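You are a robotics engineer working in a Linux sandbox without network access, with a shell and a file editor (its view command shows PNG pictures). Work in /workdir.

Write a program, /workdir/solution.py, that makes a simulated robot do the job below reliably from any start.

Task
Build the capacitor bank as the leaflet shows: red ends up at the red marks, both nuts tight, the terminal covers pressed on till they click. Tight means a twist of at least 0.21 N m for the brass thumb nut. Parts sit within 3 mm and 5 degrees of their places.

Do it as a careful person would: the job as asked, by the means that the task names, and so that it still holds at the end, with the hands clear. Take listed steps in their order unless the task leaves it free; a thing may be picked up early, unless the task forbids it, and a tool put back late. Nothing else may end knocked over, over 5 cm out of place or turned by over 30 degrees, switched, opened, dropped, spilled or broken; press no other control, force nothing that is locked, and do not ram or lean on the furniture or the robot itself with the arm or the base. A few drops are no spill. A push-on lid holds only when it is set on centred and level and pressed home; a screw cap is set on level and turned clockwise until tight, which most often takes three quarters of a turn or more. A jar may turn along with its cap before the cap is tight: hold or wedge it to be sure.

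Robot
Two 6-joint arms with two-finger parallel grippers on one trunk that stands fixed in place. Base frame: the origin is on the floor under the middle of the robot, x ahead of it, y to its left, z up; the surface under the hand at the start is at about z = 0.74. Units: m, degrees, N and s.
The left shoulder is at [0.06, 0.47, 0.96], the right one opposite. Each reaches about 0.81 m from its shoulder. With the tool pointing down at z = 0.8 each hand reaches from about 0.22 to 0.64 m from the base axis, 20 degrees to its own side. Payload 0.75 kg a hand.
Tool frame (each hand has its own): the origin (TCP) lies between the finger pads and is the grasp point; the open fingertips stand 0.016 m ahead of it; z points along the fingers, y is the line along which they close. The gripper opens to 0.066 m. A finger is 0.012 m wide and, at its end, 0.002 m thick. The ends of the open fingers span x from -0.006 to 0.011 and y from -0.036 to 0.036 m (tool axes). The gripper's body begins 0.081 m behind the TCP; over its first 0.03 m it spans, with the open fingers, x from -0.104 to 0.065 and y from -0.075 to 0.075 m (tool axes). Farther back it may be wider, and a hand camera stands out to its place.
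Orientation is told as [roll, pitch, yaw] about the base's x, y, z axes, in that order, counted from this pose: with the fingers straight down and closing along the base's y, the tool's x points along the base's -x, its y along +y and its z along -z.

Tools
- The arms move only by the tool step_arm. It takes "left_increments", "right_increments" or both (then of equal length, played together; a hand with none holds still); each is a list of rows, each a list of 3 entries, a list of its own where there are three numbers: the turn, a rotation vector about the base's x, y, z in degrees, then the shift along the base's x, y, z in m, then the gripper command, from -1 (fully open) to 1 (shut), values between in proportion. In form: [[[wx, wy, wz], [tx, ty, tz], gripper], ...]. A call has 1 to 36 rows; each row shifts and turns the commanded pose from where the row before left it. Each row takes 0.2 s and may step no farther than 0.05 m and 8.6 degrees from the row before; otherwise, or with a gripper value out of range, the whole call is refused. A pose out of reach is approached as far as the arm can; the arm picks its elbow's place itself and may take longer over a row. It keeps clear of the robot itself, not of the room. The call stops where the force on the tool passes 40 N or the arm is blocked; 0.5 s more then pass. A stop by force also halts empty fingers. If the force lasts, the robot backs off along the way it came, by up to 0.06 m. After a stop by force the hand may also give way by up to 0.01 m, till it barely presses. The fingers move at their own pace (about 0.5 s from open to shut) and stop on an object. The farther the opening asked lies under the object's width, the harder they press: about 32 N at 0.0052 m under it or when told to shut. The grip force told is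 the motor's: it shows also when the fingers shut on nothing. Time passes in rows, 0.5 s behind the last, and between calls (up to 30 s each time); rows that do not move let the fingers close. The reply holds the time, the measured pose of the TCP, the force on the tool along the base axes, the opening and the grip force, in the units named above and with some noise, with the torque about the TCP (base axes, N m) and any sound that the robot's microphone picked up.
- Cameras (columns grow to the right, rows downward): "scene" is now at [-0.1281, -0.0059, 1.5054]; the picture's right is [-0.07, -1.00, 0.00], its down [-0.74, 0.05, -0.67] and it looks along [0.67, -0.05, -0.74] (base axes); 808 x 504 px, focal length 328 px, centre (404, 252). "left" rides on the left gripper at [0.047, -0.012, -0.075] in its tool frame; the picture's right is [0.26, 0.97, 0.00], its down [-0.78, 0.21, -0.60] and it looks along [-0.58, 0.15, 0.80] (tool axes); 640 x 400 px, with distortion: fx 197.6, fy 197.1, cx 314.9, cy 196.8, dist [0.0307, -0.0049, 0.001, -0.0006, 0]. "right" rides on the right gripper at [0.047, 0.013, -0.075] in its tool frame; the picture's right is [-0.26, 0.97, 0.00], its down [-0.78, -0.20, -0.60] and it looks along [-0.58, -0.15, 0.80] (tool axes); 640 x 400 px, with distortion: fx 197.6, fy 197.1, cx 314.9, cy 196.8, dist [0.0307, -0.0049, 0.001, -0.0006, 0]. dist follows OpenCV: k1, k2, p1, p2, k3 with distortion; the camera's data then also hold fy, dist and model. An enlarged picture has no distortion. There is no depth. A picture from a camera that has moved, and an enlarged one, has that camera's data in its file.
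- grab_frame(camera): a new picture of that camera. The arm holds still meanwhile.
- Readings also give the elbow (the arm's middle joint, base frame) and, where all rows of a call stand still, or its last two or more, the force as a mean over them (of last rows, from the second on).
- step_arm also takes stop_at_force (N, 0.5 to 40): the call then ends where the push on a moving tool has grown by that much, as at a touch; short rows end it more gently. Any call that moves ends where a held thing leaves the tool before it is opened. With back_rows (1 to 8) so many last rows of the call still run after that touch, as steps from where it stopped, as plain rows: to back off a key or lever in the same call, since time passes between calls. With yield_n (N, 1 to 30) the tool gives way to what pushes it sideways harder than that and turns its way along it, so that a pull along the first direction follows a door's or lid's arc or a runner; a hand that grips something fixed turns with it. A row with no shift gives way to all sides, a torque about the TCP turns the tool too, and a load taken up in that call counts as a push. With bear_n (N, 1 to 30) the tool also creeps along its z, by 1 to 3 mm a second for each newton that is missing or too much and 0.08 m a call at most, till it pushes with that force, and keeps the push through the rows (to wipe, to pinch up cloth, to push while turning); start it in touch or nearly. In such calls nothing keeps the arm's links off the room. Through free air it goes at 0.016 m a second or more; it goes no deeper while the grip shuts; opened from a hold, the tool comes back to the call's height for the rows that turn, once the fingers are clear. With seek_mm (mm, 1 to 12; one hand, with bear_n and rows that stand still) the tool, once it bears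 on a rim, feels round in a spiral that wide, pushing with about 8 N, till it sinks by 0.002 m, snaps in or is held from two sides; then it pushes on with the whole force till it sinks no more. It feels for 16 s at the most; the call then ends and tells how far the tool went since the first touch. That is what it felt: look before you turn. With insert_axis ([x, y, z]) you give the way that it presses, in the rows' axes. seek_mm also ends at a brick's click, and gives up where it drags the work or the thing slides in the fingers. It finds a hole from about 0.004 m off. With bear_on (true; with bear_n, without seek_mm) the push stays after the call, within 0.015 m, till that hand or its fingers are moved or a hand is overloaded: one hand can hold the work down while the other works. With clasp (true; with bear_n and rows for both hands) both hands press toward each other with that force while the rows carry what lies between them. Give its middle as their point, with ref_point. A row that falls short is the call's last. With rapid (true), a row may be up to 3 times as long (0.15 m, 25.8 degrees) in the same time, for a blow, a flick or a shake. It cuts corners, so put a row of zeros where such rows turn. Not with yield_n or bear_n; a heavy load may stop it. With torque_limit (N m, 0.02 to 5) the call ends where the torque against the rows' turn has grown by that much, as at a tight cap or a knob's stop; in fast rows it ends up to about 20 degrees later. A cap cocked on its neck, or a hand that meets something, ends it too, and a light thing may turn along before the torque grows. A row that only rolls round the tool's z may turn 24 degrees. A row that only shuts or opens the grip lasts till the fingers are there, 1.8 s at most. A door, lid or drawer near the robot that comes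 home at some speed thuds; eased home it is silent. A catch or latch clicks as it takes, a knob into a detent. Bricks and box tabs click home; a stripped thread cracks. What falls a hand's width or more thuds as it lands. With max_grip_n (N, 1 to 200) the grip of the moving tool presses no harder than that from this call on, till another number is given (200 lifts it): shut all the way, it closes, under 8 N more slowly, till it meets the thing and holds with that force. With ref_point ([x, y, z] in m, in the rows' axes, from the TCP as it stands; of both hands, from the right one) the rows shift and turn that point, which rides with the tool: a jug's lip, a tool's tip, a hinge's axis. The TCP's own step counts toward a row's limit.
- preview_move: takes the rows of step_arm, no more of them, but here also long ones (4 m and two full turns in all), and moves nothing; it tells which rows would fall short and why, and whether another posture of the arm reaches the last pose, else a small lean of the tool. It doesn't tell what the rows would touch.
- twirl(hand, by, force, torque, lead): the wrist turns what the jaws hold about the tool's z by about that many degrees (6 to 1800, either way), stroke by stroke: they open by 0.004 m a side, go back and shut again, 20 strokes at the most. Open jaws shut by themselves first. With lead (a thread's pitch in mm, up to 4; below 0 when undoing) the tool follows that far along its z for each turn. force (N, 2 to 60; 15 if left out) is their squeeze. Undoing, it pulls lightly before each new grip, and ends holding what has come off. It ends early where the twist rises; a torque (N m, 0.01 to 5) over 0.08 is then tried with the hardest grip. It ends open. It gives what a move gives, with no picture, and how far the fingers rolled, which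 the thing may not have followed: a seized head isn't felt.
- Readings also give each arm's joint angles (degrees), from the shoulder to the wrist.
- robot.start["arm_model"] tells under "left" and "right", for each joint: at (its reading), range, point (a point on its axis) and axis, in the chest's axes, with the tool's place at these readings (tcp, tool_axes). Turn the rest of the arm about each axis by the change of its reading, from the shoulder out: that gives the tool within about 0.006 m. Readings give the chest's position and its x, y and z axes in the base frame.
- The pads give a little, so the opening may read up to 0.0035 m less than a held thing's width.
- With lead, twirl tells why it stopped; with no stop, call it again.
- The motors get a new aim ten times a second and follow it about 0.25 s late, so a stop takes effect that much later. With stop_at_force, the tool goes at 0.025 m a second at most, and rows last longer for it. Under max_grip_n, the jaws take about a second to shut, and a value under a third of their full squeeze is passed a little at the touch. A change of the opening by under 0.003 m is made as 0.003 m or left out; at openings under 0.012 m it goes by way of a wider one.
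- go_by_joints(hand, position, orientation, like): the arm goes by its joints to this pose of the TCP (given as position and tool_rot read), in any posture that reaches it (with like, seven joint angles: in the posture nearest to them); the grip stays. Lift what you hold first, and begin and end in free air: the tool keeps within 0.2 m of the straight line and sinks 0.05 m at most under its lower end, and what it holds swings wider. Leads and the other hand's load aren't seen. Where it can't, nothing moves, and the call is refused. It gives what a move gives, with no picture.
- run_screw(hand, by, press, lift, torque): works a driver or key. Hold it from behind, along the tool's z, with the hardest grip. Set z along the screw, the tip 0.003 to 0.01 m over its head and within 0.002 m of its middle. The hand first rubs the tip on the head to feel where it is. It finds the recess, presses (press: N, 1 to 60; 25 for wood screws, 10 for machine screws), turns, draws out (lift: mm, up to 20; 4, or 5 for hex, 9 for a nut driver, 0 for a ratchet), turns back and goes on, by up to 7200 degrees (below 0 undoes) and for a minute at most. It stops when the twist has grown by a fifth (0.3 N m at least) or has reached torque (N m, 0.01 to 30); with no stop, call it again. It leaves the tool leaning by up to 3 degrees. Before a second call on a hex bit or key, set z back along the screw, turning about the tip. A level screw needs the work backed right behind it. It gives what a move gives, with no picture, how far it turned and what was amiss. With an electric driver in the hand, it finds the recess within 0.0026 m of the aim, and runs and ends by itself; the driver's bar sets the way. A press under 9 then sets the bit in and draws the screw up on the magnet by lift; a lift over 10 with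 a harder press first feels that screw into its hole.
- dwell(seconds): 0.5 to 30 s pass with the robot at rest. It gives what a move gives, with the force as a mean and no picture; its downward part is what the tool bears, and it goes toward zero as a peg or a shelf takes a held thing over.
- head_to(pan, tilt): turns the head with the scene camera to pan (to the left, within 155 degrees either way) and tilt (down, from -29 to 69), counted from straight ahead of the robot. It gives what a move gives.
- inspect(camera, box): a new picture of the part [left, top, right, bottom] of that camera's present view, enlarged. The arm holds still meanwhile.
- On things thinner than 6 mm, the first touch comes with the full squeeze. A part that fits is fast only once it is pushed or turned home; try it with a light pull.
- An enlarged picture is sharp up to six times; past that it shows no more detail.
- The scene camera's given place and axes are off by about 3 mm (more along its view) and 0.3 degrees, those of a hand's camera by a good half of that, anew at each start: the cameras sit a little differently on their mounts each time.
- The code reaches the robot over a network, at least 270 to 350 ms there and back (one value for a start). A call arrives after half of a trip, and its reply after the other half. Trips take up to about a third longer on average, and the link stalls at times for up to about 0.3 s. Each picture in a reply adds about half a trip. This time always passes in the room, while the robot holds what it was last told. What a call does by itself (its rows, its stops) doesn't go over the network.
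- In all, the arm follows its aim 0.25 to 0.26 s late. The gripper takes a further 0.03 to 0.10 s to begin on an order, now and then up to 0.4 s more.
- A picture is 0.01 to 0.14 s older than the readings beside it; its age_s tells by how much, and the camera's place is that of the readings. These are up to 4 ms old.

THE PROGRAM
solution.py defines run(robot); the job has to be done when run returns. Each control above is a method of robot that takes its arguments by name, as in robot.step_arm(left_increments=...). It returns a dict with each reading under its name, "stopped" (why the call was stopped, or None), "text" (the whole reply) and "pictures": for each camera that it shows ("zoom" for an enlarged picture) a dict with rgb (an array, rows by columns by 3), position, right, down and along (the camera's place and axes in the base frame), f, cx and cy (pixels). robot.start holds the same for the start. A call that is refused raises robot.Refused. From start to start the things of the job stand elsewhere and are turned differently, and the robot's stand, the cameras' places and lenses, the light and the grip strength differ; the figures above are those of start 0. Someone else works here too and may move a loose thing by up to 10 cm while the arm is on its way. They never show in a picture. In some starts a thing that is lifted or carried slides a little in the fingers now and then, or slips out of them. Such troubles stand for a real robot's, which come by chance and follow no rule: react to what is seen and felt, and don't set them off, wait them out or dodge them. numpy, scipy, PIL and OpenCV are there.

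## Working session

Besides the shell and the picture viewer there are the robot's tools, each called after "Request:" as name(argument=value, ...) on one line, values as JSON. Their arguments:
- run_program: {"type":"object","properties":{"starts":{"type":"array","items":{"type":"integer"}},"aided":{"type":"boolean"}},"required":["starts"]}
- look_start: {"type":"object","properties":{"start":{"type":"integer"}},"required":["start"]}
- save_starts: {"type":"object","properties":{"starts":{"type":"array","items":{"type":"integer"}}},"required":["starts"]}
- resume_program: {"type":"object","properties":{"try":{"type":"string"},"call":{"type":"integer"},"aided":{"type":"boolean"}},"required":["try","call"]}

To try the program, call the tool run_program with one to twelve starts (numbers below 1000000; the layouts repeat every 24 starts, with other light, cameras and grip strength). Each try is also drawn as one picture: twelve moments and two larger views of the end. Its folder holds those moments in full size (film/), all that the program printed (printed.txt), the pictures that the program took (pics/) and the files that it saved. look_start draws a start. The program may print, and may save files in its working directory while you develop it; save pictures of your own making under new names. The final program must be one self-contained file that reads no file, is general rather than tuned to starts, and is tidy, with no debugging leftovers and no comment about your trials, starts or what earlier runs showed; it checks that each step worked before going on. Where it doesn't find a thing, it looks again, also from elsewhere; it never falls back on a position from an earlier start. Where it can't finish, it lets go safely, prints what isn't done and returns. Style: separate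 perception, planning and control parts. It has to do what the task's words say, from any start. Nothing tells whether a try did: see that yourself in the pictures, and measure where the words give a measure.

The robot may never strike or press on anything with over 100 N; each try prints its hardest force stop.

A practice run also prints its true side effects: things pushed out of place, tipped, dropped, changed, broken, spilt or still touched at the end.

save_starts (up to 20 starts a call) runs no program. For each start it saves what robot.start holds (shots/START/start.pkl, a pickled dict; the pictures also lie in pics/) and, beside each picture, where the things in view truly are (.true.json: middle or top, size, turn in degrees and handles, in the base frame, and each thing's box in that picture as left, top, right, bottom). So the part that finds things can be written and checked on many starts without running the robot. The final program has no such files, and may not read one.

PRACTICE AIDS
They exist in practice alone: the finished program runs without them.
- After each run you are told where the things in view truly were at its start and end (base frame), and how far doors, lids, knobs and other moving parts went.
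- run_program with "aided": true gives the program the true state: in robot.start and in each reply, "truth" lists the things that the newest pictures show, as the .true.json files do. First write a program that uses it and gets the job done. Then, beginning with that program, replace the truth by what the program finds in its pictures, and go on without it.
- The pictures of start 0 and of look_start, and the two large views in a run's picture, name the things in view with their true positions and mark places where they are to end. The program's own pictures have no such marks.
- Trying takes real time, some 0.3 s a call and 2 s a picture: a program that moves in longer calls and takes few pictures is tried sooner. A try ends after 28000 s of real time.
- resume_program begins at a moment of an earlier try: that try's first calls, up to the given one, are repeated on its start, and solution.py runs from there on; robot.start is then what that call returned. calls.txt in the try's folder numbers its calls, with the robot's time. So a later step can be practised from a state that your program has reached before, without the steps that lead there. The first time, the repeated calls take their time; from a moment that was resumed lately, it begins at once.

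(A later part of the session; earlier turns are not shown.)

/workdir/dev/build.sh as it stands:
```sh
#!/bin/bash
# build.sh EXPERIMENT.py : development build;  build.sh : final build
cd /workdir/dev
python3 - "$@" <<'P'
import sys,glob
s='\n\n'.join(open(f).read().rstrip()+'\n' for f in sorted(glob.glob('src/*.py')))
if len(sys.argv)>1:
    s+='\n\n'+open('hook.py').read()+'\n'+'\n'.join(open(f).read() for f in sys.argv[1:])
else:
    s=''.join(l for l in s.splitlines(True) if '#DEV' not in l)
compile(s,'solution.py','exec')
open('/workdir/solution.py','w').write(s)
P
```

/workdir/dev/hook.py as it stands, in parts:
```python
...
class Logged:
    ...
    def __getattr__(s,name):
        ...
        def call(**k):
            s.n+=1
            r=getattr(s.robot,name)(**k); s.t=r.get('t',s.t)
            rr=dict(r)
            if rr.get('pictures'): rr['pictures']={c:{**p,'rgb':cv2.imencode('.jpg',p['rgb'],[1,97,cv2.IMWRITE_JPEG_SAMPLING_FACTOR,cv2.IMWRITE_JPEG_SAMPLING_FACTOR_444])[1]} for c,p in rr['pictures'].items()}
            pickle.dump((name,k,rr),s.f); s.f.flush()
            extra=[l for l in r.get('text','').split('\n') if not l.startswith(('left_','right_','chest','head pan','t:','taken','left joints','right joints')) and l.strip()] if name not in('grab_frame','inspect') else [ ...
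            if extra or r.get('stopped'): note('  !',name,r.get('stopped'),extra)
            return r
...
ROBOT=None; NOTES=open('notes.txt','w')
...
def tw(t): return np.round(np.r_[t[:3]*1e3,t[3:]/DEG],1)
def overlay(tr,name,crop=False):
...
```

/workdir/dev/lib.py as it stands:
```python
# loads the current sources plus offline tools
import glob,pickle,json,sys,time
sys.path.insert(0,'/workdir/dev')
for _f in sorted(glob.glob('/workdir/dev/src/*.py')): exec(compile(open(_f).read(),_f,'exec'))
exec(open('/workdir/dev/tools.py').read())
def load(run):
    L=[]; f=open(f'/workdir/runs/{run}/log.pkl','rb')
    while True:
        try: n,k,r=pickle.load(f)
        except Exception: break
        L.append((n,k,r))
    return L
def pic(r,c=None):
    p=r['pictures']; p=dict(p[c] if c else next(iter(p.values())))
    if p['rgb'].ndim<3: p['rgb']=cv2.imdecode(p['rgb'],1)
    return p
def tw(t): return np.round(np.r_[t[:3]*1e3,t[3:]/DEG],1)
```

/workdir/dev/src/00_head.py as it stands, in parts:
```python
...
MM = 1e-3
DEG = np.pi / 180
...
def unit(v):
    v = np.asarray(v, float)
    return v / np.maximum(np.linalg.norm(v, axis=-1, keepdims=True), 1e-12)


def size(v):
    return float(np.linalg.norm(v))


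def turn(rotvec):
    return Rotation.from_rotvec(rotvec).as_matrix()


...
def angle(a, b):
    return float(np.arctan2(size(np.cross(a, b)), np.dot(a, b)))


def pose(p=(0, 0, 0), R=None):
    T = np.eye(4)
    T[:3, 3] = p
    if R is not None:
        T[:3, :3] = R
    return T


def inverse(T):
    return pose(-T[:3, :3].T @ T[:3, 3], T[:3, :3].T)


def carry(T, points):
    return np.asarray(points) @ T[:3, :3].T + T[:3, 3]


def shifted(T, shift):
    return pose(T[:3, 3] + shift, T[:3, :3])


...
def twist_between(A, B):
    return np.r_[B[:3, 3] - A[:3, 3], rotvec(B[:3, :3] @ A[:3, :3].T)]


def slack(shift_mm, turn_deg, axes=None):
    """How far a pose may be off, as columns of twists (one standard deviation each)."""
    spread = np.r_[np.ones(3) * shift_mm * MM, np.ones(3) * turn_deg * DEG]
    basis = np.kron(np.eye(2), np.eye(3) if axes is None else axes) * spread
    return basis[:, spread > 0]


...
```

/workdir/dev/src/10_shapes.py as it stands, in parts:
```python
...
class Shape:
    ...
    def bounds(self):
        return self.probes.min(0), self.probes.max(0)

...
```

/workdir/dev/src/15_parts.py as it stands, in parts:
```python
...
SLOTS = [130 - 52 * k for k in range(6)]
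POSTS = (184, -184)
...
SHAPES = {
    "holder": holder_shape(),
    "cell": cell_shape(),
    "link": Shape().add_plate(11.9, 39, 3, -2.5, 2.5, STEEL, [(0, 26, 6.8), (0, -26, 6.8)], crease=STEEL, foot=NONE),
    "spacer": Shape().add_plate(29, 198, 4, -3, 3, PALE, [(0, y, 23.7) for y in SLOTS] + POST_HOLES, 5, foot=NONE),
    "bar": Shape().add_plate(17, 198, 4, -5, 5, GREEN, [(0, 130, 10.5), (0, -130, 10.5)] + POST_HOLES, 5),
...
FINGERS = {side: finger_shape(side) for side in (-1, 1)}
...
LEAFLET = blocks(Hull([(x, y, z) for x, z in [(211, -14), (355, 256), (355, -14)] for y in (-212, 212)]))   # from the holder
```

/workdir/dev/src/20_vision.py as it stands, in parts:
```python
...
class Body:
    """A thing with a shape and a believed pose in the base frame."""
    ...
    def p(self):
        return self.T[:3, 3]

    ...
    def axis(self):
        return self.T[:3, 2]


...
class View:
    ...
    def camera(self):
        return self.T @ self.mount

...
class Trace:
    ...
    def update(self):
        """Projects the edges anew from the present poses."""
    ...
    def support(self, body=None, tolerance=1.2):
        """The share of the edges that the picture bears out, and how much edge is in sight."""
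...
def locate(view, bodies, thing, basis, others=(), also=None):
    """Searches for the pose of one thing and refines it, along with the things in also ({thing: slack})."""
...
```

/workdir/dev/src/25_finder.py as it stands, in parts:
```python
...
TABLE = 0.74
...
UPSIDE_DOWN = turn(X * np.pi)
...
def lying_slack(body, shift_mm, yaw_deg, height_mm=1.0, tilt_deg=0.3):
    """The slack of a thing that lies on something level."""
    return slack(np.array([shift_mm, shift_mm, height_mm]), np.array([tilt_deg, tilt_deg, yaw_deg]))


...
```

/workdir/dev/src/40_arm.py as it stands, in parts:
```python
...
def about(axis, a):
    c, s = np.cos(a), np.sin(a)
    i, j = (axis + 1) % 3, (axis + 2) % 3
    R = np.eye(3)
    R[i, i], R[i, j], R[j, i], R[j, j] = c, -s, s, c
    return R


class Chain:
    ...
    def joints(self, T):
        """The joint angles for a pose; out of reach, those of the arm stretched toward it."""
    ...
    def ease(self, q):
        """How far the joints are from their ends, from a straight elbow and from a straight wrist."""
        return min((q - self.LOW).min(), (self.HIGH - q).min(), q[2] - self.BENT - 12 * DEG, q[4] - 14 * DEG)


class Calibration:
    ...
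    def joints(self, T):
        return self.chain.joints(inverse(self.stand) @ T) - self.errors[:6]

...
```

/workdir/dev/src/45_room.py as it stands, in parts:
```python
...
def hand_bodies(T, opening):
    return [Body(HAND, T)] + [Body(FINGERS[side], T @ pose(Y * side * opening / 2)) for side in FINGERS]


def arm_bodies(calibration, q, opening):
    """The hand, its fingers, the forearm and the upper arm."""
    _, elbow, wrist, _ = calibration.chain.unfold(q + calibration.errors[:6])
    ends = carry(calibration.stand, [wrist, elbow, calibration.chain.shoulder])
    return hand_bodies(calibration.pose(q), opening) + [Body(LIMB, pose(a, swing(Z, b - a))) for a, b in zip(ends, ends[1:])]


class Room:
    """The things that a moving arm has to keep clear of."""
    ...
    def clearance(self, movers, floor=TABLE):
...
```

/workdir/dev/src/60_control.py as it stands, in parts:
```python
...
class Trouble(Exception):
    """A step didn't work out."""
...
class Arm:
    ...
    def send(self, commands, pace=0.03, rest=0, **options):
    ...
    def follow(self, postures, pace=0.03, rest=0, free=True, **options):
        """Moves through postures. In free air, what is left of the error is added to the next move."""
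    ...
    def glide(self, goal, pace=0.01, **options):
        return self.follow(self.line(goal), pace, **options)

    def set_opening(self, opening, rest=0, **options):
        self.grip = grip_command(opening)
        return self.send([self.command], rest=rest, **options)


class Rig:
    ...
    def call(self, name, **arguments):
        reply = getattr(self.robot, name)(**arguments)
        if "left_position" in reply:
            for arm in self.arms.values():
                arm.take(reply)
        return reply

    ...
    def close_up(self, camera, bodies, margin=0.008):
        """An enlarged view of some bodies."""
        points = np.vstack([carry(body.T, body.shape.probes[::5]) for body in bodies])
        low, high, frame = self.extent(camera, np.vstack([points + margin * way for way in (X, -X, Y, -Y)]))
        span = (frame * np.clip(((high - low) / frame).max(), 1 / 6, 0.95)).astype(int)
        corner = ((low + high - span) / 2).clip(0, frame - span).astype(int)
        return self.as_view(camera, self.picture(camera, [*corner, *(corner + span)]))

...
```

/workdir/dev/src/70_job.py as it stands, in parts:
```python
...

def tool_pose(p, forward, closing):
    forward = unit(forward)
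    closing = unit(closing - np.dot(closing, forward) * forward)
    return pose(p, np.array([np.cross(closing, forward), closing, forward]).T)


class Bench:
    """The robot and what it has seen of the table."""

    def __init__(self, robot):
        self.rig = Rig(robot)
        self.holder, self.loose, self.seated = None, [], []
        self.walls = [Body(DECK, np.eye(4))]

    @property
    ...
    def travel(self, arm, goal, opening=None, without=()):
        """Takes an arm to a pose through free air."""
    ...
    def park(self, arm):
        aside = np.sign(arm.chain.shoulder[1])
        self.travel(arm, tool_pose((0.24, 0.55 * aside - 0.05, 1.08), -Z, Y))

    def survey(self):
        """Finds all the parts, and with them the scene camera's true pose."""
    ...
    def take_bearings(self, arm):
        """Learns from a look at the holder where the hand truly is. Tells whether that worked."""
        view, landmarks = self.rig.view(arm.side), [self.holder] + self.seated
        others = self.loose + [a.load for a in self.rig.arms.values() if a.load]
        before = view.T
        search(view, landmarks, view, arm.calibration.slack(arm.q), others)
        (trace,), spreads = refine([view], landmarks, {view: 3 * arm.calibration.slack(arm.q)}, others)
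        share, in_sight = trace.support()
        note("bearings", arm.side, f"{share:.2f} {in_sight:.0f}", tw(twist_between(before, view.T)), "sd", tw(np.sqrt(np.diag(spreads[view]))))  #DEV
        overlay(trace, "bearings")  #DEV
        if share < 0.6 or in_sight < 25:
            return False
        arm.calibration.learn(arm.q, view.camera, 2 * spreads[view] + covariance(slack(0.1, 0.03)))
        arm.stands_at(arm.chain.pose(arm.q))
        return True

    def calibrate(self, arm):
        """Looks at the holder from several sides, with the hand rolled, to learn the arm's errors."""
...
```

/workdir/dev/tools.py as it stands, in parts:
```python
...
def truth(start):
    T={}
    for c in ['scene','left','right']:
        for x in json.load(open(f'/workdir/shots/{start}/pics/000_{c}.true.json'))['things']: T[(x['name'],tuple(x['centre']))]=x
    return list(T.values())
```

View /workdir/runs/010_start1/o0010_survey.jpg

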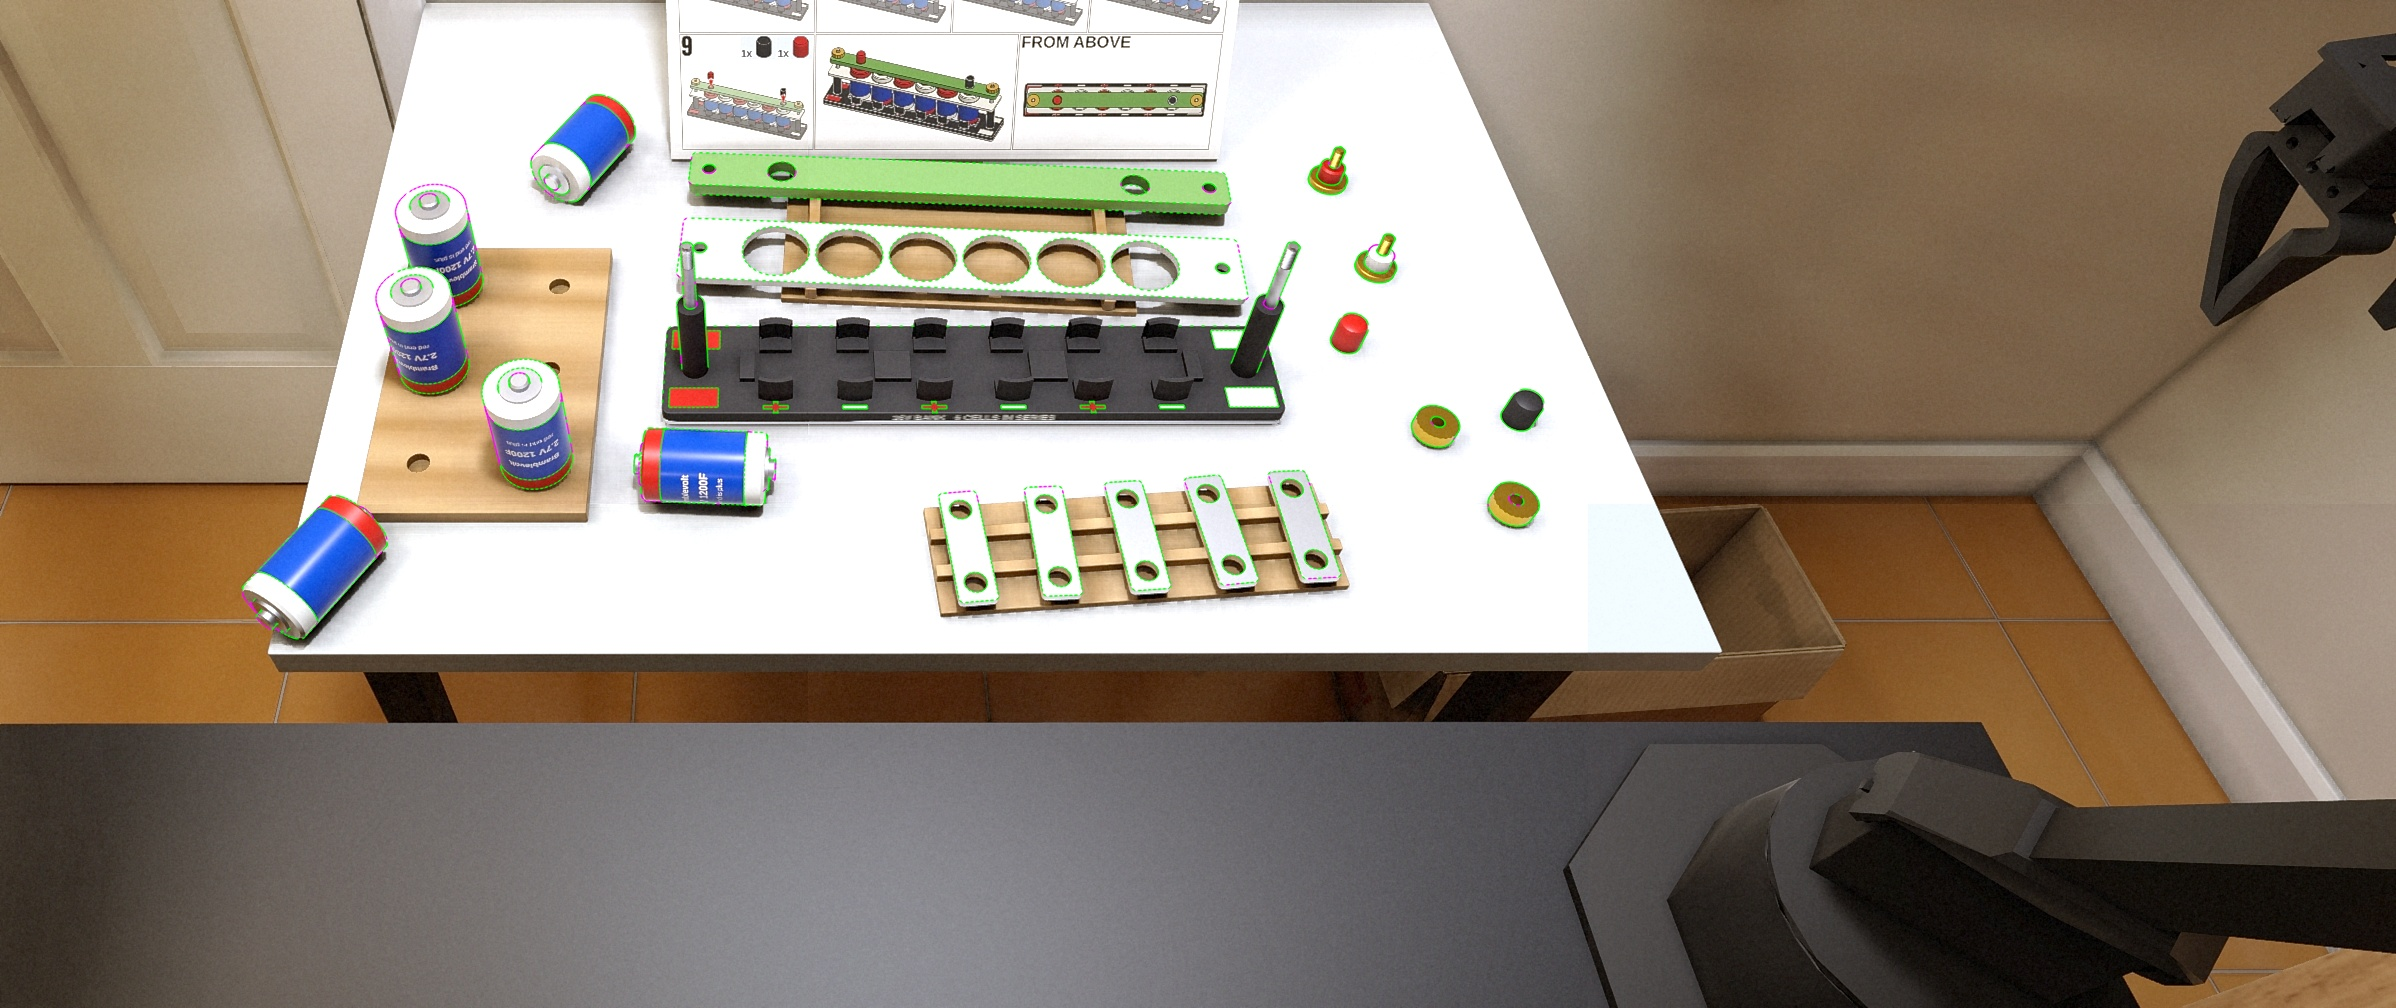

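```bash
cd /workdir/dev; cat > lay.py <<'E'
exec(open('/workdir/dev/lib.py').read())
for s in range(20):
    t=truth(s); out=[]
    for x in sorted(t,key=lambda x:x['name']):
        n=x['name']; c=np.array(x['centre'])*1000
        if n=='capacitor cell':
            if x['tilt']!=180: out.append(f"C({c[0]:.0f},{c[1]:.0f}|{x['yaw']:.0f},{x['tilt']})")
            else: out.append(f"w({c[0]:.0f},{c[1]:.0f})")
        elif n=='link bar': pass
        else: out.append(f"{''.join(w[0] for w in n.split())}({c[0]:.0f},{c[1]:.0f})")
    L=sorted([x['centre'][:2] for x in t if x['name']=='link bar'],key=lambda p:p[1])
    print(s,' '.join(out),'L',L[0],L[-1])
E
python3 lay.py
```

```text
0 C(320,221|1,90) w(471,228) C(355,43|-65,90) w(395,152) C(657,183|-54,90) w(547,228) cs(564,-163) cb(641,-159) rt(621,-399) rtc(406,-404) wt(519,-456) L [0.336, -0.307] [0.329, -0.099]
1 C(312,274|149,90) w(471,228) C(384,44|109,90) w(395,152) C(678,145|-29,90) w(547,228) cs(565,-130) cb(642,-134) rt(665,-420) rtc(505,-394) wt(575,-433) L [0.344, -0.324] [0.329, -0.117]
2 C(319,196|101,90) w(498,245) C(326,64|26,90) w(419,171) C(666,183|106,90) w(574,242) cs(566,-110) cb(642,-107) rt(549,-413) rtc(387,-357) wt(617,-490) L [0.364, -0.239] [0.375, -0.031]
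3 C(282,174|133,90) w(468,235) C(361,66|7,90) w(393,157) C(664,196|174,90) w(544,236) cs(565,-148) cb(642,-148) rt(625,-425) rtc(350,-283) wt(443,-466) L [0.355, -0.228] [0.328, -0.022]
4 C(582,287|-148,90) w(410,279) C(609,186|116,90) w(333,203) C(284,84|-78,90) w(486,278) cs(509,-86) cb(586,-88) rt(400,-330) rtc(356,-385) wt(534,-335) L [0.295, -0.23] [0.319, -0.023]
5 C(311,8|117,90) w(413,243) C(653,149|14,90) w(333,172) C(566,133|-2,90) w(489,238) cs(520,-130) cb(597,-130) rt(575,-381) rtc(411,-379) wt(543,-439) L [0.326, -0.306] [0.313, -0.099]
6 C(256,288|-153,90) w(421,278) C(421,202|-92,0) w(345,202) C(642,218|-71,90) w(497,278) cs(507,-72) cb(584,-73) rt(651,-350) rtc(328,-289) wt(582,-342) L [0.299, -0.14] [0.307, 0.068]
7 C(316,138|-134,90) w(507,237) C(314,267|-73,90) w(427,165) C(361,40|-39,90) w(582,234) cs(570,-130) cb(647,-130) rt(666,-397) rtc(359,-340) wt(443,-474) L [0.36, -0.236] [0.351, -0.029]
8 C(322,206|159,90) w(471,228) C(361,64|-103,90) w(395,152) C(681,178|17,90) w(547,228) cs(566,-118) cb(643,-117) rt(550,-418) rtc(440,-412) wt(657,-464) L [0.339, -0.263] [0.37, -0.058]
9 C(319,228|-128,90) w(490,244) C(356,40|-138,90) w(416,166) C(693,182|-148,90) w(565,246) cs(570,-130) cb(647,-130) rt(612,-430) rtc(306,-335) wt(524,-381) L [0.362, -0.268] [0.337, -0.062]
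10 C(660,163|-169,90) w(471,228) C(630,271|9,90) w(395,152) C(307,144|-146,90) w(547,228) cs(564,-153) cb(641,-153) rt(578,-409) rtc(368,-261) wt(652,-438) L [0.373, -0.144] [0.374, 0.064]
11 C(313,185|115,90) w(471,178) C(670,125|52,90) w(395,102) C(323,2|-22,90) w(547,178) cs(563,-172) cb(640,-169) rt(629,-521) rtc(346,-441) wt(454,-564) L [0.337, -0.329] [0.372, -0.124]
12 C(340,46|-10,90) w(467,231) C(302,214|102,90) w(399,147) C(675,98|154,90) w(543,239) cs(562,-144) cb(639,-141) rt(590,-401) rtc(433,-416) wt(560,-504) L [0.349, -0.261] [0.333, -0.053]
13 C(336,242|-127,0) w(412,233) C(548,122|64,90) w(327,167) C(624,148|-138,90) w(487,224) cs(505,-137) cb(582,-137) rt(570,-384) rtc(321,-461) wt(424,-514) L [0.318, -0.292] [0.29, -0.086]
14 C(306,183|-67,90) w(481,239) C(350,53|-88,90) w(400,168) C(674,201|38,90) w(557,234) cs(560,-148) cb(637,-149) rt(397,-352) rtc(358,-297) wt(481,-399) L [0.33, -0.24] [0.335, -0.032]
15 C(263,245|-74,90) w(442,274) C(670,218|67,90) w(362,203) C(293,109|126,90) w(518,270) cs(508,-122) cb(585,-121) rt(492,-373) rtc(321,-402) wt(388,-385) L [0.324, -0.215] [0.322, -0.007]
16 C(319,189|129,90) w(477,234) C(341,48|173,90) w(400,159) C(712,158|-176,90) w(553,232) cs(568,-145) cb(645,-145) rt(577,-382) rtc(303,-402) wt(484,-448) L [0.337, -0.274] [0.369, -0.069]
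17 C(325,231|75,90) w(471,228) C(624,161|-41,90) w(395,152) C(547,152|-64,0) w(547,228) cs(569,-143) cb(646,-143) rt(589,-440) rtc(443,-372) wt(719,-422) L [0.323, -0.314] [0.343, -0.107]
18 C(315,81|139,90) w(471,228) C(320,195|83,90) w(395,152) C(686,148|86,90) w(547,228) cs(567,-123) cb(644,-124) rt(434,-387) rtc(308,-379) wt(464,-503) L [0.359, -0.211] [0.357, -0.003]
19 C(331,49|-28,90) w(428,220) C(641,173|76,90) w(344,152) C(360,290|-170,90) w(503,212) cs(569,-135) cb(646,-135) rt(536,-415) rtc(478,-392) wt(538,-495) L [0.346, -0.285] [0.347, -0.077]
```

```bash
cd /workdir/dev; head -5 ../runs/010_start1/calls.txt | cut -c1-200; tail -2 ../runs/010_start1/calls.txt | cut -c1-200; tail -3 ../runs/010_start1/notes.txt
cat > src/50_grips.py <<'E'
# ======================================================================================
# Planning: the leaflet's steps, and how to hold each part
# ======================================================================================

class Place:
    """Where a part belongs in the holder's frame, and how deep it sinks in its guides to get there."""

    def __init__(self, name, kind, y, z, depth, R=np.eye(3)):
        self.name, self.kind, self.T, self.depth = name, kind, pose((0, y * MM, z * MM), R), depth * MM
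        self.part = None


def leaflet():
    return ([Place(f"bottom link {k + 1}", "link", SLOTS[2 * k] - 26, 2.5, 3) for k in range(3)]
            + [Place(f"cell {k + 1}", "cell", y, 45, 8, UPSIDE_DOWN if k % 2 else np.eye(3)) for k, y in enumerate(SLOTS)]
            + [Place("spacer", "spacer", 0, 67, 54)]
            + [Place(f"top link {k + 1}", "link", SLOTS[2 * k + 1] - 26, 87.5, 4) for k in range(2)]
            + [Place(kind, kind, SLOTS[k], 85, 4) for kind, k in (("red terminal", 0), ("white terminal", 5))]
            + [Place("clamp bar", "bar", 0, 95, 28)]
            + [Place(f"nut {k + 1}", "nut", y, 100, 18) for k, y in enumerate(POSTS[::-1])]
            + [Place(kind, kind, SLOTS[k], 102.5, 16) for kind, k in (("red cover", 0), ("black cover", 5))])


TIP = 16.3 * MM   # from the tool's origin to the fingertips
WIDEST = 66 * MM
PLATES = ("link", "spacer", "bar")
# By a kind's last word, in millimetres: the width gripped, the height of the pinch, the lowest height of a fingertip.
PINCH = {"link": (23.8, 0, -2.2), "spacer": (58, 0, -7), "bar": (34, 0, -10), "terminal": (17.7, 11, 6.3),
         "nut": (27.1, 8.4, 3), "cover": (20, 13, 6), "cell": (45.8, 26, 12)}


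def width_of(kind):
    return PINCH[kind.split()[-1]][0] * MM


def tool_pose(p, forward, closing):
    forward = unit(forward)
    closing = unit(closing - np.dot(closing, forward) * forward)
    return pose(p, np.array([np.cross(closing, forward), closing, forward]).T)


def spins(kind):
    """The turns about its own axis that leave a part as it is."""
    return [pose(R=about(2, a * DEG)) for a in range(0, 360, 180 if kind in PLATES else 15)]


def grips_from_above(kind):
    """Tool poses in an upright part's frame, each with a cost. The hand may lean along the pads, or across on a bar."""
    width, height, lowest = np.array(PINCH[kind.split()[-1]]) * MM
    for lean, tilt in itertools.product(np.arange(-35, 36, 5) * DEG, np.array([-20, -15, -10, 0, 10, 15, 20] if kind == "bar" else [0]) * DEG):
        T = pose(Z * height, about(1, tilt) @ about(0, lean)) @ tool_pose((0, 0, 0), -Z, X)
        corner = abs(T[2, 0]) * 6 * MM + abs(T[2, 1]) * width / 2
        reach = (height - lowest - corner) / -T[2, 2] if kind != "cell" else height - lowest
        yield (lean / (22 * DEG)) ** 2 + (tilt / (15 * DEG)) ** 2, T @ pose(Z * (reach - TIP))


def grips_on_lying(cell, top):
    """Tool poses on a lying cell that leave its end top (1 red, -1 white, 0 either) free, each with a cost."""
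    across = unit(np.cross(cell.axis, Z))
    for lean, tilt, side in itertools.product(np.arange(-50, 51, 10) * DEG, np.arange(-28, 29, 7) * DEG, (1, -1)):
        R = turn(cell.axis * tilt) @ turn(across * lean)
        T = tool_pose(cell.p - top * 10 * MM * cell.axis, R @ -Z, R @ across * side)
        toward_free_end = -top * T[:3, 2] @ cell.axis
        if toward_free_end < 0.2:
            yield (lean / (35 * DEG)) ** 2 + (tilt / (16 * DEG)) ** 2 + 6 * max(toward_free_end, 0), T @ pose(Z * (6 * MM - TIP))


def strain(arm, T):
    """How awkward a pose is for an arm: infinite out of reach."""
    q = arm.calibration.joints(T)
    if arm.chain.ease(q) < 0:
        return np.inf
    q = q / DEG
    return (max(62 - q[2], 0) / 20) ** 2 + (max(35 - q[4], q[4] - 108, 0) / 15) ** 2 + (q[3] / 120) ** 2 + (q[5] / 150) ** 4


def crowding(arm, room, T, opening, floor=TABLE + 0.015):
    """How close to other things a hand comes at a pose: infinite if it touches."""
    hand, *fingers, forearm, _ = arm_bodies(arm.calibration, arm.calibration.joints(T), opening)
    gaps = room.clearance([hand, forearm], floor), room.clearance(fingers, 0)
    if gaps[0] < 0.001 or gaps[1] < -0.0015:
        return np.inf
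    return (max(0.016 - gaps[0], 0) / 0.008) ** 2 + (max(0.005 - gaps[1], 0) / 0.004) ** 2


def cheapest(options, surcharge):
    """Of (cost, option) pairs, that with the least cost + surcharge(option). The cost is infinite if none will do."""
    best = np.inf, None
    for cost, option in sorted(options, key=lambda pair: pair[0]):
        if cost >= best[0]:
            break
        total = cost + surcharge(option)
        if total < best[0]:
            best = total, option
    return best


def best_stance(arm, room, options, opening, rise):
    """Of (cost, tool pose) pairs, the best to come down on from rise above."""
    options = [(cost + (strain(arm, T) + strain(arm, shifted(T, Z * rise))) / 2, T) for cost, T in options]
    return cheapest(options, lambda T: max(crowding(arm, room, shifted(T, Z * gap), opening) for gap in (0.004, rise / 2)))


def stances(kind, T, grip):
    """The tool poses that hold a part at pose T with one grip."""
    return [(0, T @ spin @ grip) for spin in spins(kind)]


def upright(T):
    """The same body's frame with its z upward."""
    return T if T[2, 2] > 0 else T @ pose(R=UPSIDE_DOWN)


def plan_carry(arm, room, part, goal, rise):
    """The cost of taking an upright part to a goal with one hand, and the tool's pose to pick it up."""
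    width, picks = width_of(part.kind), {}

    def both_ends(option):
        number, grip = option
        cost, picks[number] = best_stance(arm, room, stances(part.kind, upright(part.T), grip), width + 0.014, 0.045)
        if goal is None or cost == np.inf:
            return cost
        return cost + 1.5 * best_stance(arm, room, stances(part.kind, goal, grip), width + 0.006, rise)[0]

    cost, option = cheapest([(cost, (k, grip)) for k, (cost, grip) in enumerate(grips_from_above(part.kind))], both_ends)
    return cost, picks[option[0]] if option else None


def plan_handover(giver, taker, room, top, grip):
    """Tool poses for two hands to pass a cell in the air: the taker gets the end top with a grip from above."""
    to_end = pose(R=np.eye(3) if top > 0 else UPSIDE_DOWN)
    aside, options = np.sign(taker.chain.shoulder[1]), []
    for x, y, z, heading, rise in itertools.product((0.31, 0.37), (-0.08, -0.02, 0.04), (0.85, 0.88, 0.92, 0.97),
                                                    (90, 125), (0, 25, 50)):
        frame = pose((x, y, z), about(2, aside * heading * DEG) @ about(1, (90 - rise) * DEG))
        sides = [sorted(((strain(arm, T), T) for _, T in stances("cell", frame, held)[::2]), key=lambda pair: pair[0])[:4]
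                 for arm, held in ((giver, to_end @ inverse(giver.hold)), (taker, grip))]
        options += [(a + b + (z - 0.85) / 0.04, (give, take)) for (a, give), (b, take) in itertools.product(*sides)]

    def clash(poses):
        give, take = poses
        cost = crowding(giver, room, give, WIDEST, TABLE + 0.03)
        if cost < np.inf:
            cost += crowding(taker, room, take, WIDEST, TABLE + 0.03)
        if cost < np.inf:
            gap = Room(hand_bodies(give, WIDEST), []).clearance(hand_bodies(take, WIDEST), 0)
            cost += (max(0.025 - gap, 0) / 0.008) ** 2 if gap > 0.008 else np.inf
        return cost

    return cheapest(options, clash)
E
python3 - <<'E'
import re
s=open('/workdir/dev/src/70_job.py').read()
i=s.index('def tool_pose'); j=s.index('class Bench')
open('/workdir/dev/src/70_job.py','w').write(s[:i]+s[j:])
E
cat > t_plan.py <<'E'
exec(open('/workdir/dev/lib.py').read())
def note(*a): pass
class R0:
    def __init__(s,st): s.start=pickle.load(open(f'/workdir/shots/{st}/start.pkl','rb'))
HP={4:(.421,-.08),6:(.421,-.08),15:(.421,-.08),5:(.421,-.13),13:(.421,-.13),11:(.471,-.18)}
K={'capacitor cell':'cell','link bar':'link','cell spacer':'spacer','clamp bar':'bar','red terminal':'red terminal','white terminal':'white terminal','red terminal cover':'red cover'}
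def world(st):
    B=Bench(R0(st)); B.holder=Body(SHAPES['holder'],pose((*HP.get(st,(.471,-.13)),.754)),'holder'); B.walls.append(Body(LEAFLET,pose(B.holder.p)))
    for x in truth(st):
        k=K[x['name']]; p=np.array(x['centre']); R=about(2,x['yaw']*DEG)
        if k=='cell': R=R@about(1,x['tilt']*DEG)
        elif k in PLATES: R=R@about(2,np.pi/2)
        else: p[2]=TABLE
        if not any(size(b.p-p)<.005 for b in B.loose): B.loose.append(Body(SHAPES[k],pose(p,R),k))
    for arm in B.rig.arms.values():
        a=np.sign(arm.chain.shoulder[1]); arm.q=arm.chain.joints(tool_pose((0.24,0.55*a-0.05,1.08),-Z,Y))
    return B
def d(arm,T):
    if T is None: return 'NONE'
    q=arm.calibration.joints(T)/DEG
    return f"lean{angle(T[:3,2],-Z)/DEG:.0f} tilt{np.arcsin(abs(T[2,1]))/DEG:.0f} q{q[2:].round().astype(int).tolist()}"
if __name__=='__main__':
  for st in map(int,sys.argv[1:]):
    B=world(st); L,R=B.rig.left,B.rig.right; print('start',st)
    for pl in leaflet():
        t0=time.time(); goal=B.holder.T@pl.T; parts=[b for b in B.loose if b.kind==pl.kind]
        if not parts: continue
        if pl.kind!='cell':
            part=parts[0]; room=B.room(R,[part]); c,T=plan_carry(R,room,part,goal,pl.depth+0.02)
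            c2,T2=best_stance(R,room,stances(pl.kind,goal,inverse(upright(part.T))@T),width_of(pl.kind)+.006,pl.depth+.02) if T is not None else (0,None)
            print(f' {pl.name:14s} {c:.1f} {d(R,T)} -> {c2:.1f} {d(R,T2)} {time.time()-t0:.1f}s')
        else:
            top=round(goal[2,2]); opts=[]
            for part in parts:
                room=B.room(L,[part])
                if abs(part.axis[2])>.7:
                    if part.axis[2]*top<0: opts.append((*plan_carry(L,room,part,None,0),part,0))
                elif top<0:
                    c,T=best_stance(L,room,grips_on_lying(part,top),WIDEST,.045)
                    if T is None: c,T=best_stance(L,room,grips_on_lying(part,0),WIDEST,.045); c+=100
                    opts.append((c,T,part,0))
            c,T,part,_=min(opts,key=lambda o:o[0])
            if T is None or c>100: print(f' {pl.name} RELAY {c:.1f} {part.p} {d(L,T)}')
            else:
                L.hold=inverse(T)@part.T; room=Room([b for b in B.bodies if b is not part],B.walls)
                cg,grip=cheapest(grips_from_above('cell'),lambda g:1.5*best_stance(R,room,stances('cell',upright(goal),g),.052,.03)[0])
                ch,h=plan_handover(L,R,room,top,grip)
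                print(f' {pl.name} {c:.1f} {d(L,T)} | place {cg:.1f} {angle(grip[:3,2],-Z)/DEG:.0f} | hand {ch:.1f}',(h[1][:3,3]*1e3).round() if h else None,d(L,h[0]) if h else '',d(R,h[1]) if h else '',f'{time.time()-t0:.1f}s')
        B.loose.remove(part); part.T=goal; B.seated.append(part)
E
python3 t_plan.py 1
```

```text
1 5.2 s step_arm
2 10.0 s step_arm
3 11.5 s head_to
4 11.9 s grab_frame
5 12.6 s inspect
67 162.7 s step_arm
68 164.8 s step_arm
[67] touch 8 [-3.7 -2.  -0.1 -0.3  0.4  0.2] [-8.7 -8.2 -0.2]
[68]   ! step_arm None ['stops so far: 1, the hardest at 44 N']
[68] up [-2.3 -1.  12.2 -0.7  0.8  0.2]
start 1
 bottom link 1  3.4 lean15 tilt0 q[106, -21, 35, 70] -> 1.9 lean15 tilt0 q[53, 13, 59, -52] 0.4s
 bottom link 2  0.9 lean5 tilt0 q[103, 5, 48, 41] -> 0.6 lean5 tilt0 q[63, -4, 68, -47] 0.2s
 bottom link 3  1.2 lean5 tilt0 q[112, 4, 45, 33] -> 0.7 lean5 tilt0 q[85, -5, 56, -55] 0.2s
 cell 1 0.0 lean0 tilt0 q[86, 0, 59, 1] | place 1.0 20 | hand 3.7 [ 310. -108.  921.] lean90 tilt45 q[106, -136, 62, 21] lean73 tilt30 q[124, 97, 64, 69] 3.1s
 cell 2 0.0 lean0 tilt0 q[130, 0, 32, -7] | place 0.3 10 | hand 2.1 [ 370. -106.  862.] lean38 tilt27 q[77, 34, 33, -7] lean60 tilt52 q[111, 84, 55, 112] 3.0s
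 cell 3 0.0 lean0 tilt0 q[91, 0, 57, 4] | place 0.1 5 | hand 3.8 [370.  12. 920.] lean90 tilt60 q[115, -119, 74, 33] lean86 tilt30 q[102, 119, 62, 65] 2.5s
 cell 4 0.2 lean7 tilt7 q[74, 8, 58, 12] | place 0.0 0 | hand 2.0 [370.  22. 872.] lean54 tilt15 q[87, -62, 65, 101] lean40 tilt34 q[86, 45, 36, 48] 2.6s
 cell 5 0.0 lean0 tilt0 q[62, 0, 71, -6] | place 0.0 0 | hand 3.9 [370. -48. 920.] lean90 tilt60 q[107, -124, 68, 31] lean90 tilt30 q[113, 121, 72, 57] 2.0s
 cell 6 RELAY 101.8 [0.68 0.14 0.76] lean40 tilt0 q[54, -2, 25, 3]
 spacer         3.9 lean5 tilt0 q[30, 4, 79, -55] -> 0.0 lean5 tilt0 q[71, 4, 65, -54] 0.2s
 top link 1     0.5 lean5 tilt0 q[126, -5, 29, 35] -> 0.2 lean5 tilt0 q[54, 4, 75, -49] 0.1s
 top link 2     0.1 lean0 tilt0 q[128, 0, 33, 24] -> 0.1 lean0 tilt0 q[76, 0, 68, -55] 0.1s
 red terminal   1.0 lean20 tilt0 q[67, 1, 41, -3] -> 0.1 lean20 tilt0 q[57, -2, 56, 5] 0.2s
 white terminal 0.0 lean0 tilt0 q[74, 0, 58, 1] -> 0.0 lean0 tilt0 q[89, 0, 63, 27] 0.1s
 clamp bar      3.3 lean25 tilt20 q[43, 3, 49, -62] -> 0.0 lean25 tilt20 q[95, -1, 33, -52] 0.3s
 red cover      1.6 lean25 tilt0 q[101, 36, 45, -108] -> 0.0 lean25 tilt0 q[63, -2, 50, 6] 1.2s
```

```bash
cd /workdir/dev; (python3 t_plan.py 0 2 3 4 5 6 7 8 9 > /tmp/p1.txt 2>&1 &) ; python3 t_plan.py 10 11 12 13 14 15 16 17 18 19 > /tmp/p2.txt 2>&1; sleep 3; cat /tmp/p1.txt /tmp/p2.txt | awk '/start|RELAY|NONE|inf|Error|None/ {print; next} {for(i=1;i<=NF;i++) if ($i ~ /^[0-9]+\.[0-9]$/ && $i>5.5) {print; next}}'
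```

```text
start 0
 cell 6 RELAY 101.0 [0.66 0.18 0.76] lean31 tilt7 q[56, -16, 38, 44]
start 2
start 3
start 4
start 5
 cell 3 0.0 lean0 tilt0 q[106, 0, 50, 4] | place 0.0 0 | hand 3.9 [370. -48. 920.] lean90 tilt60 q[107, -124, 68, 31]start 10
start 11
 cell 6 RELAY inf [0.67 0.12 0.76] NONE
start 12
start 13
start 14
 cell 6 4.6 lean30 tilt28 q[49, -8, 40, -57] | place 0.0 0 | hand inf None   8.0s
start 15
start 16
start 17
 cell 6 RELAY 100.8 [0.62 0.16 0.76] lean30 tilt0 q[65, -13, 33, 24]
start 18
start 19
```

```bash
cd /workdir/dev; cat /tmp/p1.txt | grep -E 'start|RELAY|NONE|inf|Error|None'
python3 - <<'E'
s=open('src/60_control.py').read()
s=s.replace('''    def set_opening(self''','''    def easing(self, twist, tip):
        """The joint step for a small twist of the tool that leaves the shoulder be, at the price of a slight tilt."""
        at_tip = np.eye(6)
        at_tip[:3, 3:] = np.cross(np.eye(3), tip - self.T[:3, 3]).T
        weighted = np.repeat([1 / MM, 0.2 / DEG], 3)[:, None] * at_tip
        rates = self.chain.rates(self.q) * (1 - self.SHOULDER)
        return np.linalg.lstsq(weighted @ rates, weighted @ twist, rcond=None)[0]

    def steer(self, goal, tip=None, **options):
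        """A small move of a descent. It doesn't turn the shoulder back, whose play would spoil the aim."""
        q = self.calibration.joints(goal)
        if -0.8 * DEG < q[1] - self.q[1] < 0:
            q = self.q + self.easing(twist_between(self.T, goal), self.T[:3, 3] if tip is None else tip)
        way = size(goal[:3, 3] - self.T[:3, 3])
        return self.follow([q], pace=0.008 if way > 0.008 else 0.002, rest=1, **options)

    def set_opening(self''')
open('src/60_control.py','w').write(s)
s=open('hook.py').read()
s=s.replace("'left joints','right joints'))","'left joints','right joints','stops so far'))")
s+='''
RESUME=None
def _ids(robot):
    d={('shape',k):v for k,v in SHAPES.items()}; d.update({('f',k):v for k,v in FINGERS.items()})
    d.update({('g',k):v for k,v in globals().items() if isinstance(v,(type,Shape)) and k[0].isupper()}); d['robot',0]=robot
    return d
def checkpoint(obj,label):
    back={id(v):k for k,v in _ids(ROBOT).items()}
    class P(pickle.Pickler):
        def persistent_id(s,o): return back.get(id(o))
    with open(f'state_{ROBOT.n}.pkl','wb') as f: P(f).dump((ROBOT.n,obj))
    note('=====',label,f't={ROBOT.t:.0f} real={time.time()-ROBOT.t0:.0f}')
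def restore(path):
    d=_ids(ROBOT)
    class U(pickle.Unpickler):
        def persistent_load(s,k): return d[tuple(k)]
    ROBOT.n,obj=U(open(path,'rb')).load()
    return obj
'''
open('hook.py','w').write(s)
E
cat > src/75_work.py <<'E'
# ======================================================================================
# Control: picking up, passing on and putting in
# ======================================================================================

def misfit(part, seat):
    """How a part lies off a pose: the shift, and the angle that its symmetry doesn't explain."""
    tilt = angle(part.axis, seat[:3, 2])
    if part.kind in PLATES:
        tilt = max(min(tilt, np.pi - tilt), np.arcsin(min(size(np.cross(part.T[:3, 1], seat[:3, 1])), 1)))
    return part.p - seat[:3, 3], tilt


class Worker(Bench):
    """The robot's skills with single parts."""

    def others(self, *but):
        return [b for b in self.bodies + [a.load for a in self.rig.arms.values() if a.load] if b not in but]

    def sight(self, arm, part, basis):
        """Finds a part, near where it is believed to be, with a hand's camera. Tells whether it is there."""
        view, before = self.rig.close_up(arm.side, [part], 0.015), part.T
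        trace, spread = locate(view, [part], part, basis, self.others(part))
        share, in_sight = trace.support()
        note("sight", part.kind, f"{share:.2f} {in_sight:.0f}", tw(twist_between(before, part.T)), "sd", tw(np.sqrt(np.diag(spread))))  #DEV
        overlay(trace, "sight")  #DEV
        if share < 0.5 or in_sight < 10:
            part.T = before
            return False
        return True

    def check_hold(self, arm):
        """Measures how the load sits in the fingers."""
        if abs(arm.opening - width_of(arm.load.kind)) > 5 * MM:
            raise Trouble(f"the {arm.load.kind} isn't in the hand")
        if not self.sight(arm, arm.load, slack(np.array([2.5, 0.6, 2.5]), np.array([0.6, 3, 0.6]), arm.T[:3, :3])):
            raise Trouble(f"the {arm.load.kind} doesn't show in the hand")
        arm.hold = inverse(arm.T) @ arm.load.T

    def grasp(self, arm, part):
        arm.grip = 1.0
        arm.send([arm.command], rest=2)
        note("grasp", part.kind, arm.opening * 1e3, arm.force)  #DEV
        if abs(arm.opening - width_of(part.kind)) > 5 * MM:
            raise Trouble(f"the fingers missed the {part.kind}")
        arm.load, arm.hold = part, inverse(arm.T) @ part.T

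    def pick(self, arm, part, tool):
        """Comes down on a part, grips it and lifts it."""
        grip, opening = inverse(part.T) @ tool, min(width_of(part.kind) + 0.014, WIDEST)
        self.travel(arm, shifted(tool, Z * 0.045), opening)
        for gaps, doubt in (((0.018,), 4), ((0.007, 0.002, 0), 1.5)):
            if not self.sight(arm, part, lying_slack(part, doubt, doubt, doubt / 2, 0.4)):
                raise Trouble(f"the {part.kind} isn't where it was")
            for gap in gaps:
                arm.steer(shifted(part.T @ grip, Z * gap))
                note("  down", gap, tw(twist_between(shifted(part.T @ grip, Z * gap), arm.T)))  #DEV
        self.grasp(arm, part)
        self.loose.remove(part)
        arm.glide(shifted(arm.T, Z * 0.035))
        self.check_hold(arm)

    def bring(self, arm, seat, gaps):
        """Steers the load to heights over its seat."""
        for gap in gaps:
            goal = shifted(seat, Z * gap)
            arm.steer(goal @ inverse(arm.hold), carry(arm.load.T, Z * arm.load.shape.bounds[0][2] * np.sign(arm.load.axis[2])))
            note("  bring", gap, tw(twist_between(goal, arm.load.T)), arm.force)  #DEV

    def lower(self, arm, seat, place):
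        lag = 0.0
        while lag < 0.004:
            step, before = np.clip((arm.load.p - seat[:3, 3])[2] / 2, 0.002, 0.008), arm.load.p[2]
            arm.send([arm.command + arm.calibration.joints(shifted(arm.T, -Z * step)) - arm.q], pace=0.002, rest=1)
            lag += step - (before - arm.load.p[2])
            note("  lower", f"{lag * 1e3:.1f}", tw(twist_between(seat, arm.load.T)), arm.force)  #DEV
            if (arm.load.p - seat[:3, 3])[2] < -0.004:
                break
        if (arm.load.p - seat[:3, 3])[2] > 0.0012:
            around = np.linspace(0, 6 * np.pi, 34)
            spiral = np.linspace(0.001, 0.004, 34)[:, None] * np.c_[np.cos(around), np.sin(around)]
            tip = carry(arm.load.T, Z * arm.load.shape.bounds[0][2] * np.sign(arm.load.axis[2]))
            arm.send([arm.command + arm.easing(np.r_[xy, 0, 0, 0, 0], tip) for xy in spiral] + [arm.command], rest=1)
            note("  spiral", tw(twist_between(seat, arm.load.T)), arm.force)  #DEV
        return lag

    def put(self, arm, place):
        part, goal = arm.load, self.holder.T @ place.T
        width = width_of(part.kind)
        _, tool = best_stance(arm, self.room(arm), stances(part.kind, goal, inverse(arm.hold)), width + 0.006, place.depth + 0.02)
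        if tool is None:
            raise Trouble(f"no way to put in the {place.name}")
        seat = tool @ arm.hold
        self.travel(arm, shifted(tool, Z * (place.depth + 0.028)))
        for gaps in ((0.012,), (0.005, 0.002)):
            self.take_bearings(arm)
            self.check_hold(arm)
            self.bring(arm, seat, place.depth + np.array(gaps))
        lag = self.lower(arm, seat, place)
        self.take_bearings(arm)
        self.check_hold(arm)
        note("held at", tw(twist_between(seat, part.T)))  #DEV
        arm.send([arm.command + arm.calibration.joints(shifted(arm.T, Z * lag)) - arm.q], pace=0.004)
        arm.load, place.part = None, part
        arm.set_opening(width + 0.007, rest=2)
        note("released", arm.opening * 1e3, tw(twist_between(tool, arm.T)))  #DEV
        arm.glide(shifted(arm.T, Z * 0.035))
        self.take_bearings(arm)
        self.sight(arm, part, slack(1.5, 1.5))
        note("seated at", tw(twist_between(seat, part.T)))  #DEV
        part.T = goal
        self.seated.append(part)
E
cat > exp7.py <<'E'
def run(robot):
    global ROBOT; ROBOT=robot=Logged(robot)
    try: job(robot)
    except Exception: note(traceback.format_exc())
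def job(robot):
    B=Worker(robot); rig=B.rig
    for arm in rig.arms.values(): B.park(arm)
    rig.call('head_to',pan=0,tilt=52)
    B.survey()
    B.calibrate(rig.left); B.park(rig.left); B.calibrate(rig.right)
    arm=rig.right; B.places=leaflet()
    for place in B.places[:3]:
        checkpoint(B,place.name)
        goal=B.holder.T@place.T
        (cost,tool),part=min(((plan_carry(arm,B.room(arm,[p]),p,goal,place.depth+0.02),p) for p in B.loose if p.kind==place.kind),key=lambda o:o[0][0])
        B.pick(arm,part,tool); B.put(arm,place)
    checkpoint(B,'end')
E
./build.sh exp7.py && python3 mock.py 1; tail -12 /tmp/mock/notes.txt
```

```text
start 0
 cell 6 RELAY 101.0 [0.66 0.18 0.76] lean31 tilt7 q[56, -16, 38, 44]
start 2
start 3
start 4
start 5
 cell 4 2.5 lean10 tilt0 q[41, 6, 68, -35] | place 0.0 0 | hand inf None   7.9s
 cell 6 6.0 lean30 tilt28 q[36, -19, 52, -31] | place 0.0 0 | hand inf None   8.4s
start 6
 cell 6 3.3 lean17 tilt14 q[45, 3, 56, 46] | place 0.0 0 | hand inf None   8.2s
start 7
start 8
 cell 6 RELAY 102.3 [0.68 0.18 0.76] lean33 tilt14 q[45, 19, 42, -60]
start 9
[42] sight link 0.23 144 [-3.4 -5.5 -0.1 -0.   0.1  3.6] sd [0.2 0.1 0.3 0.4 0.3 0.1]
[42] Traceback (most recent call last):
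  File "/workdir/solution.py", line 1590, in run
    try: job(robot)
         ~~~^^^^^^^
  File "/workdir/solution.py", line 1603, in job
    B.pick(arm,part,tool); B.put(arm,place)
    ~~~~~~^^^^^^^^^^^^^^^
  File "/workdir/solution.py", line 1477, in pick
    raise Trouble(f"the {part.kind} isn't where it was")
<run_path>.Trouble: the link isn't where it was
```

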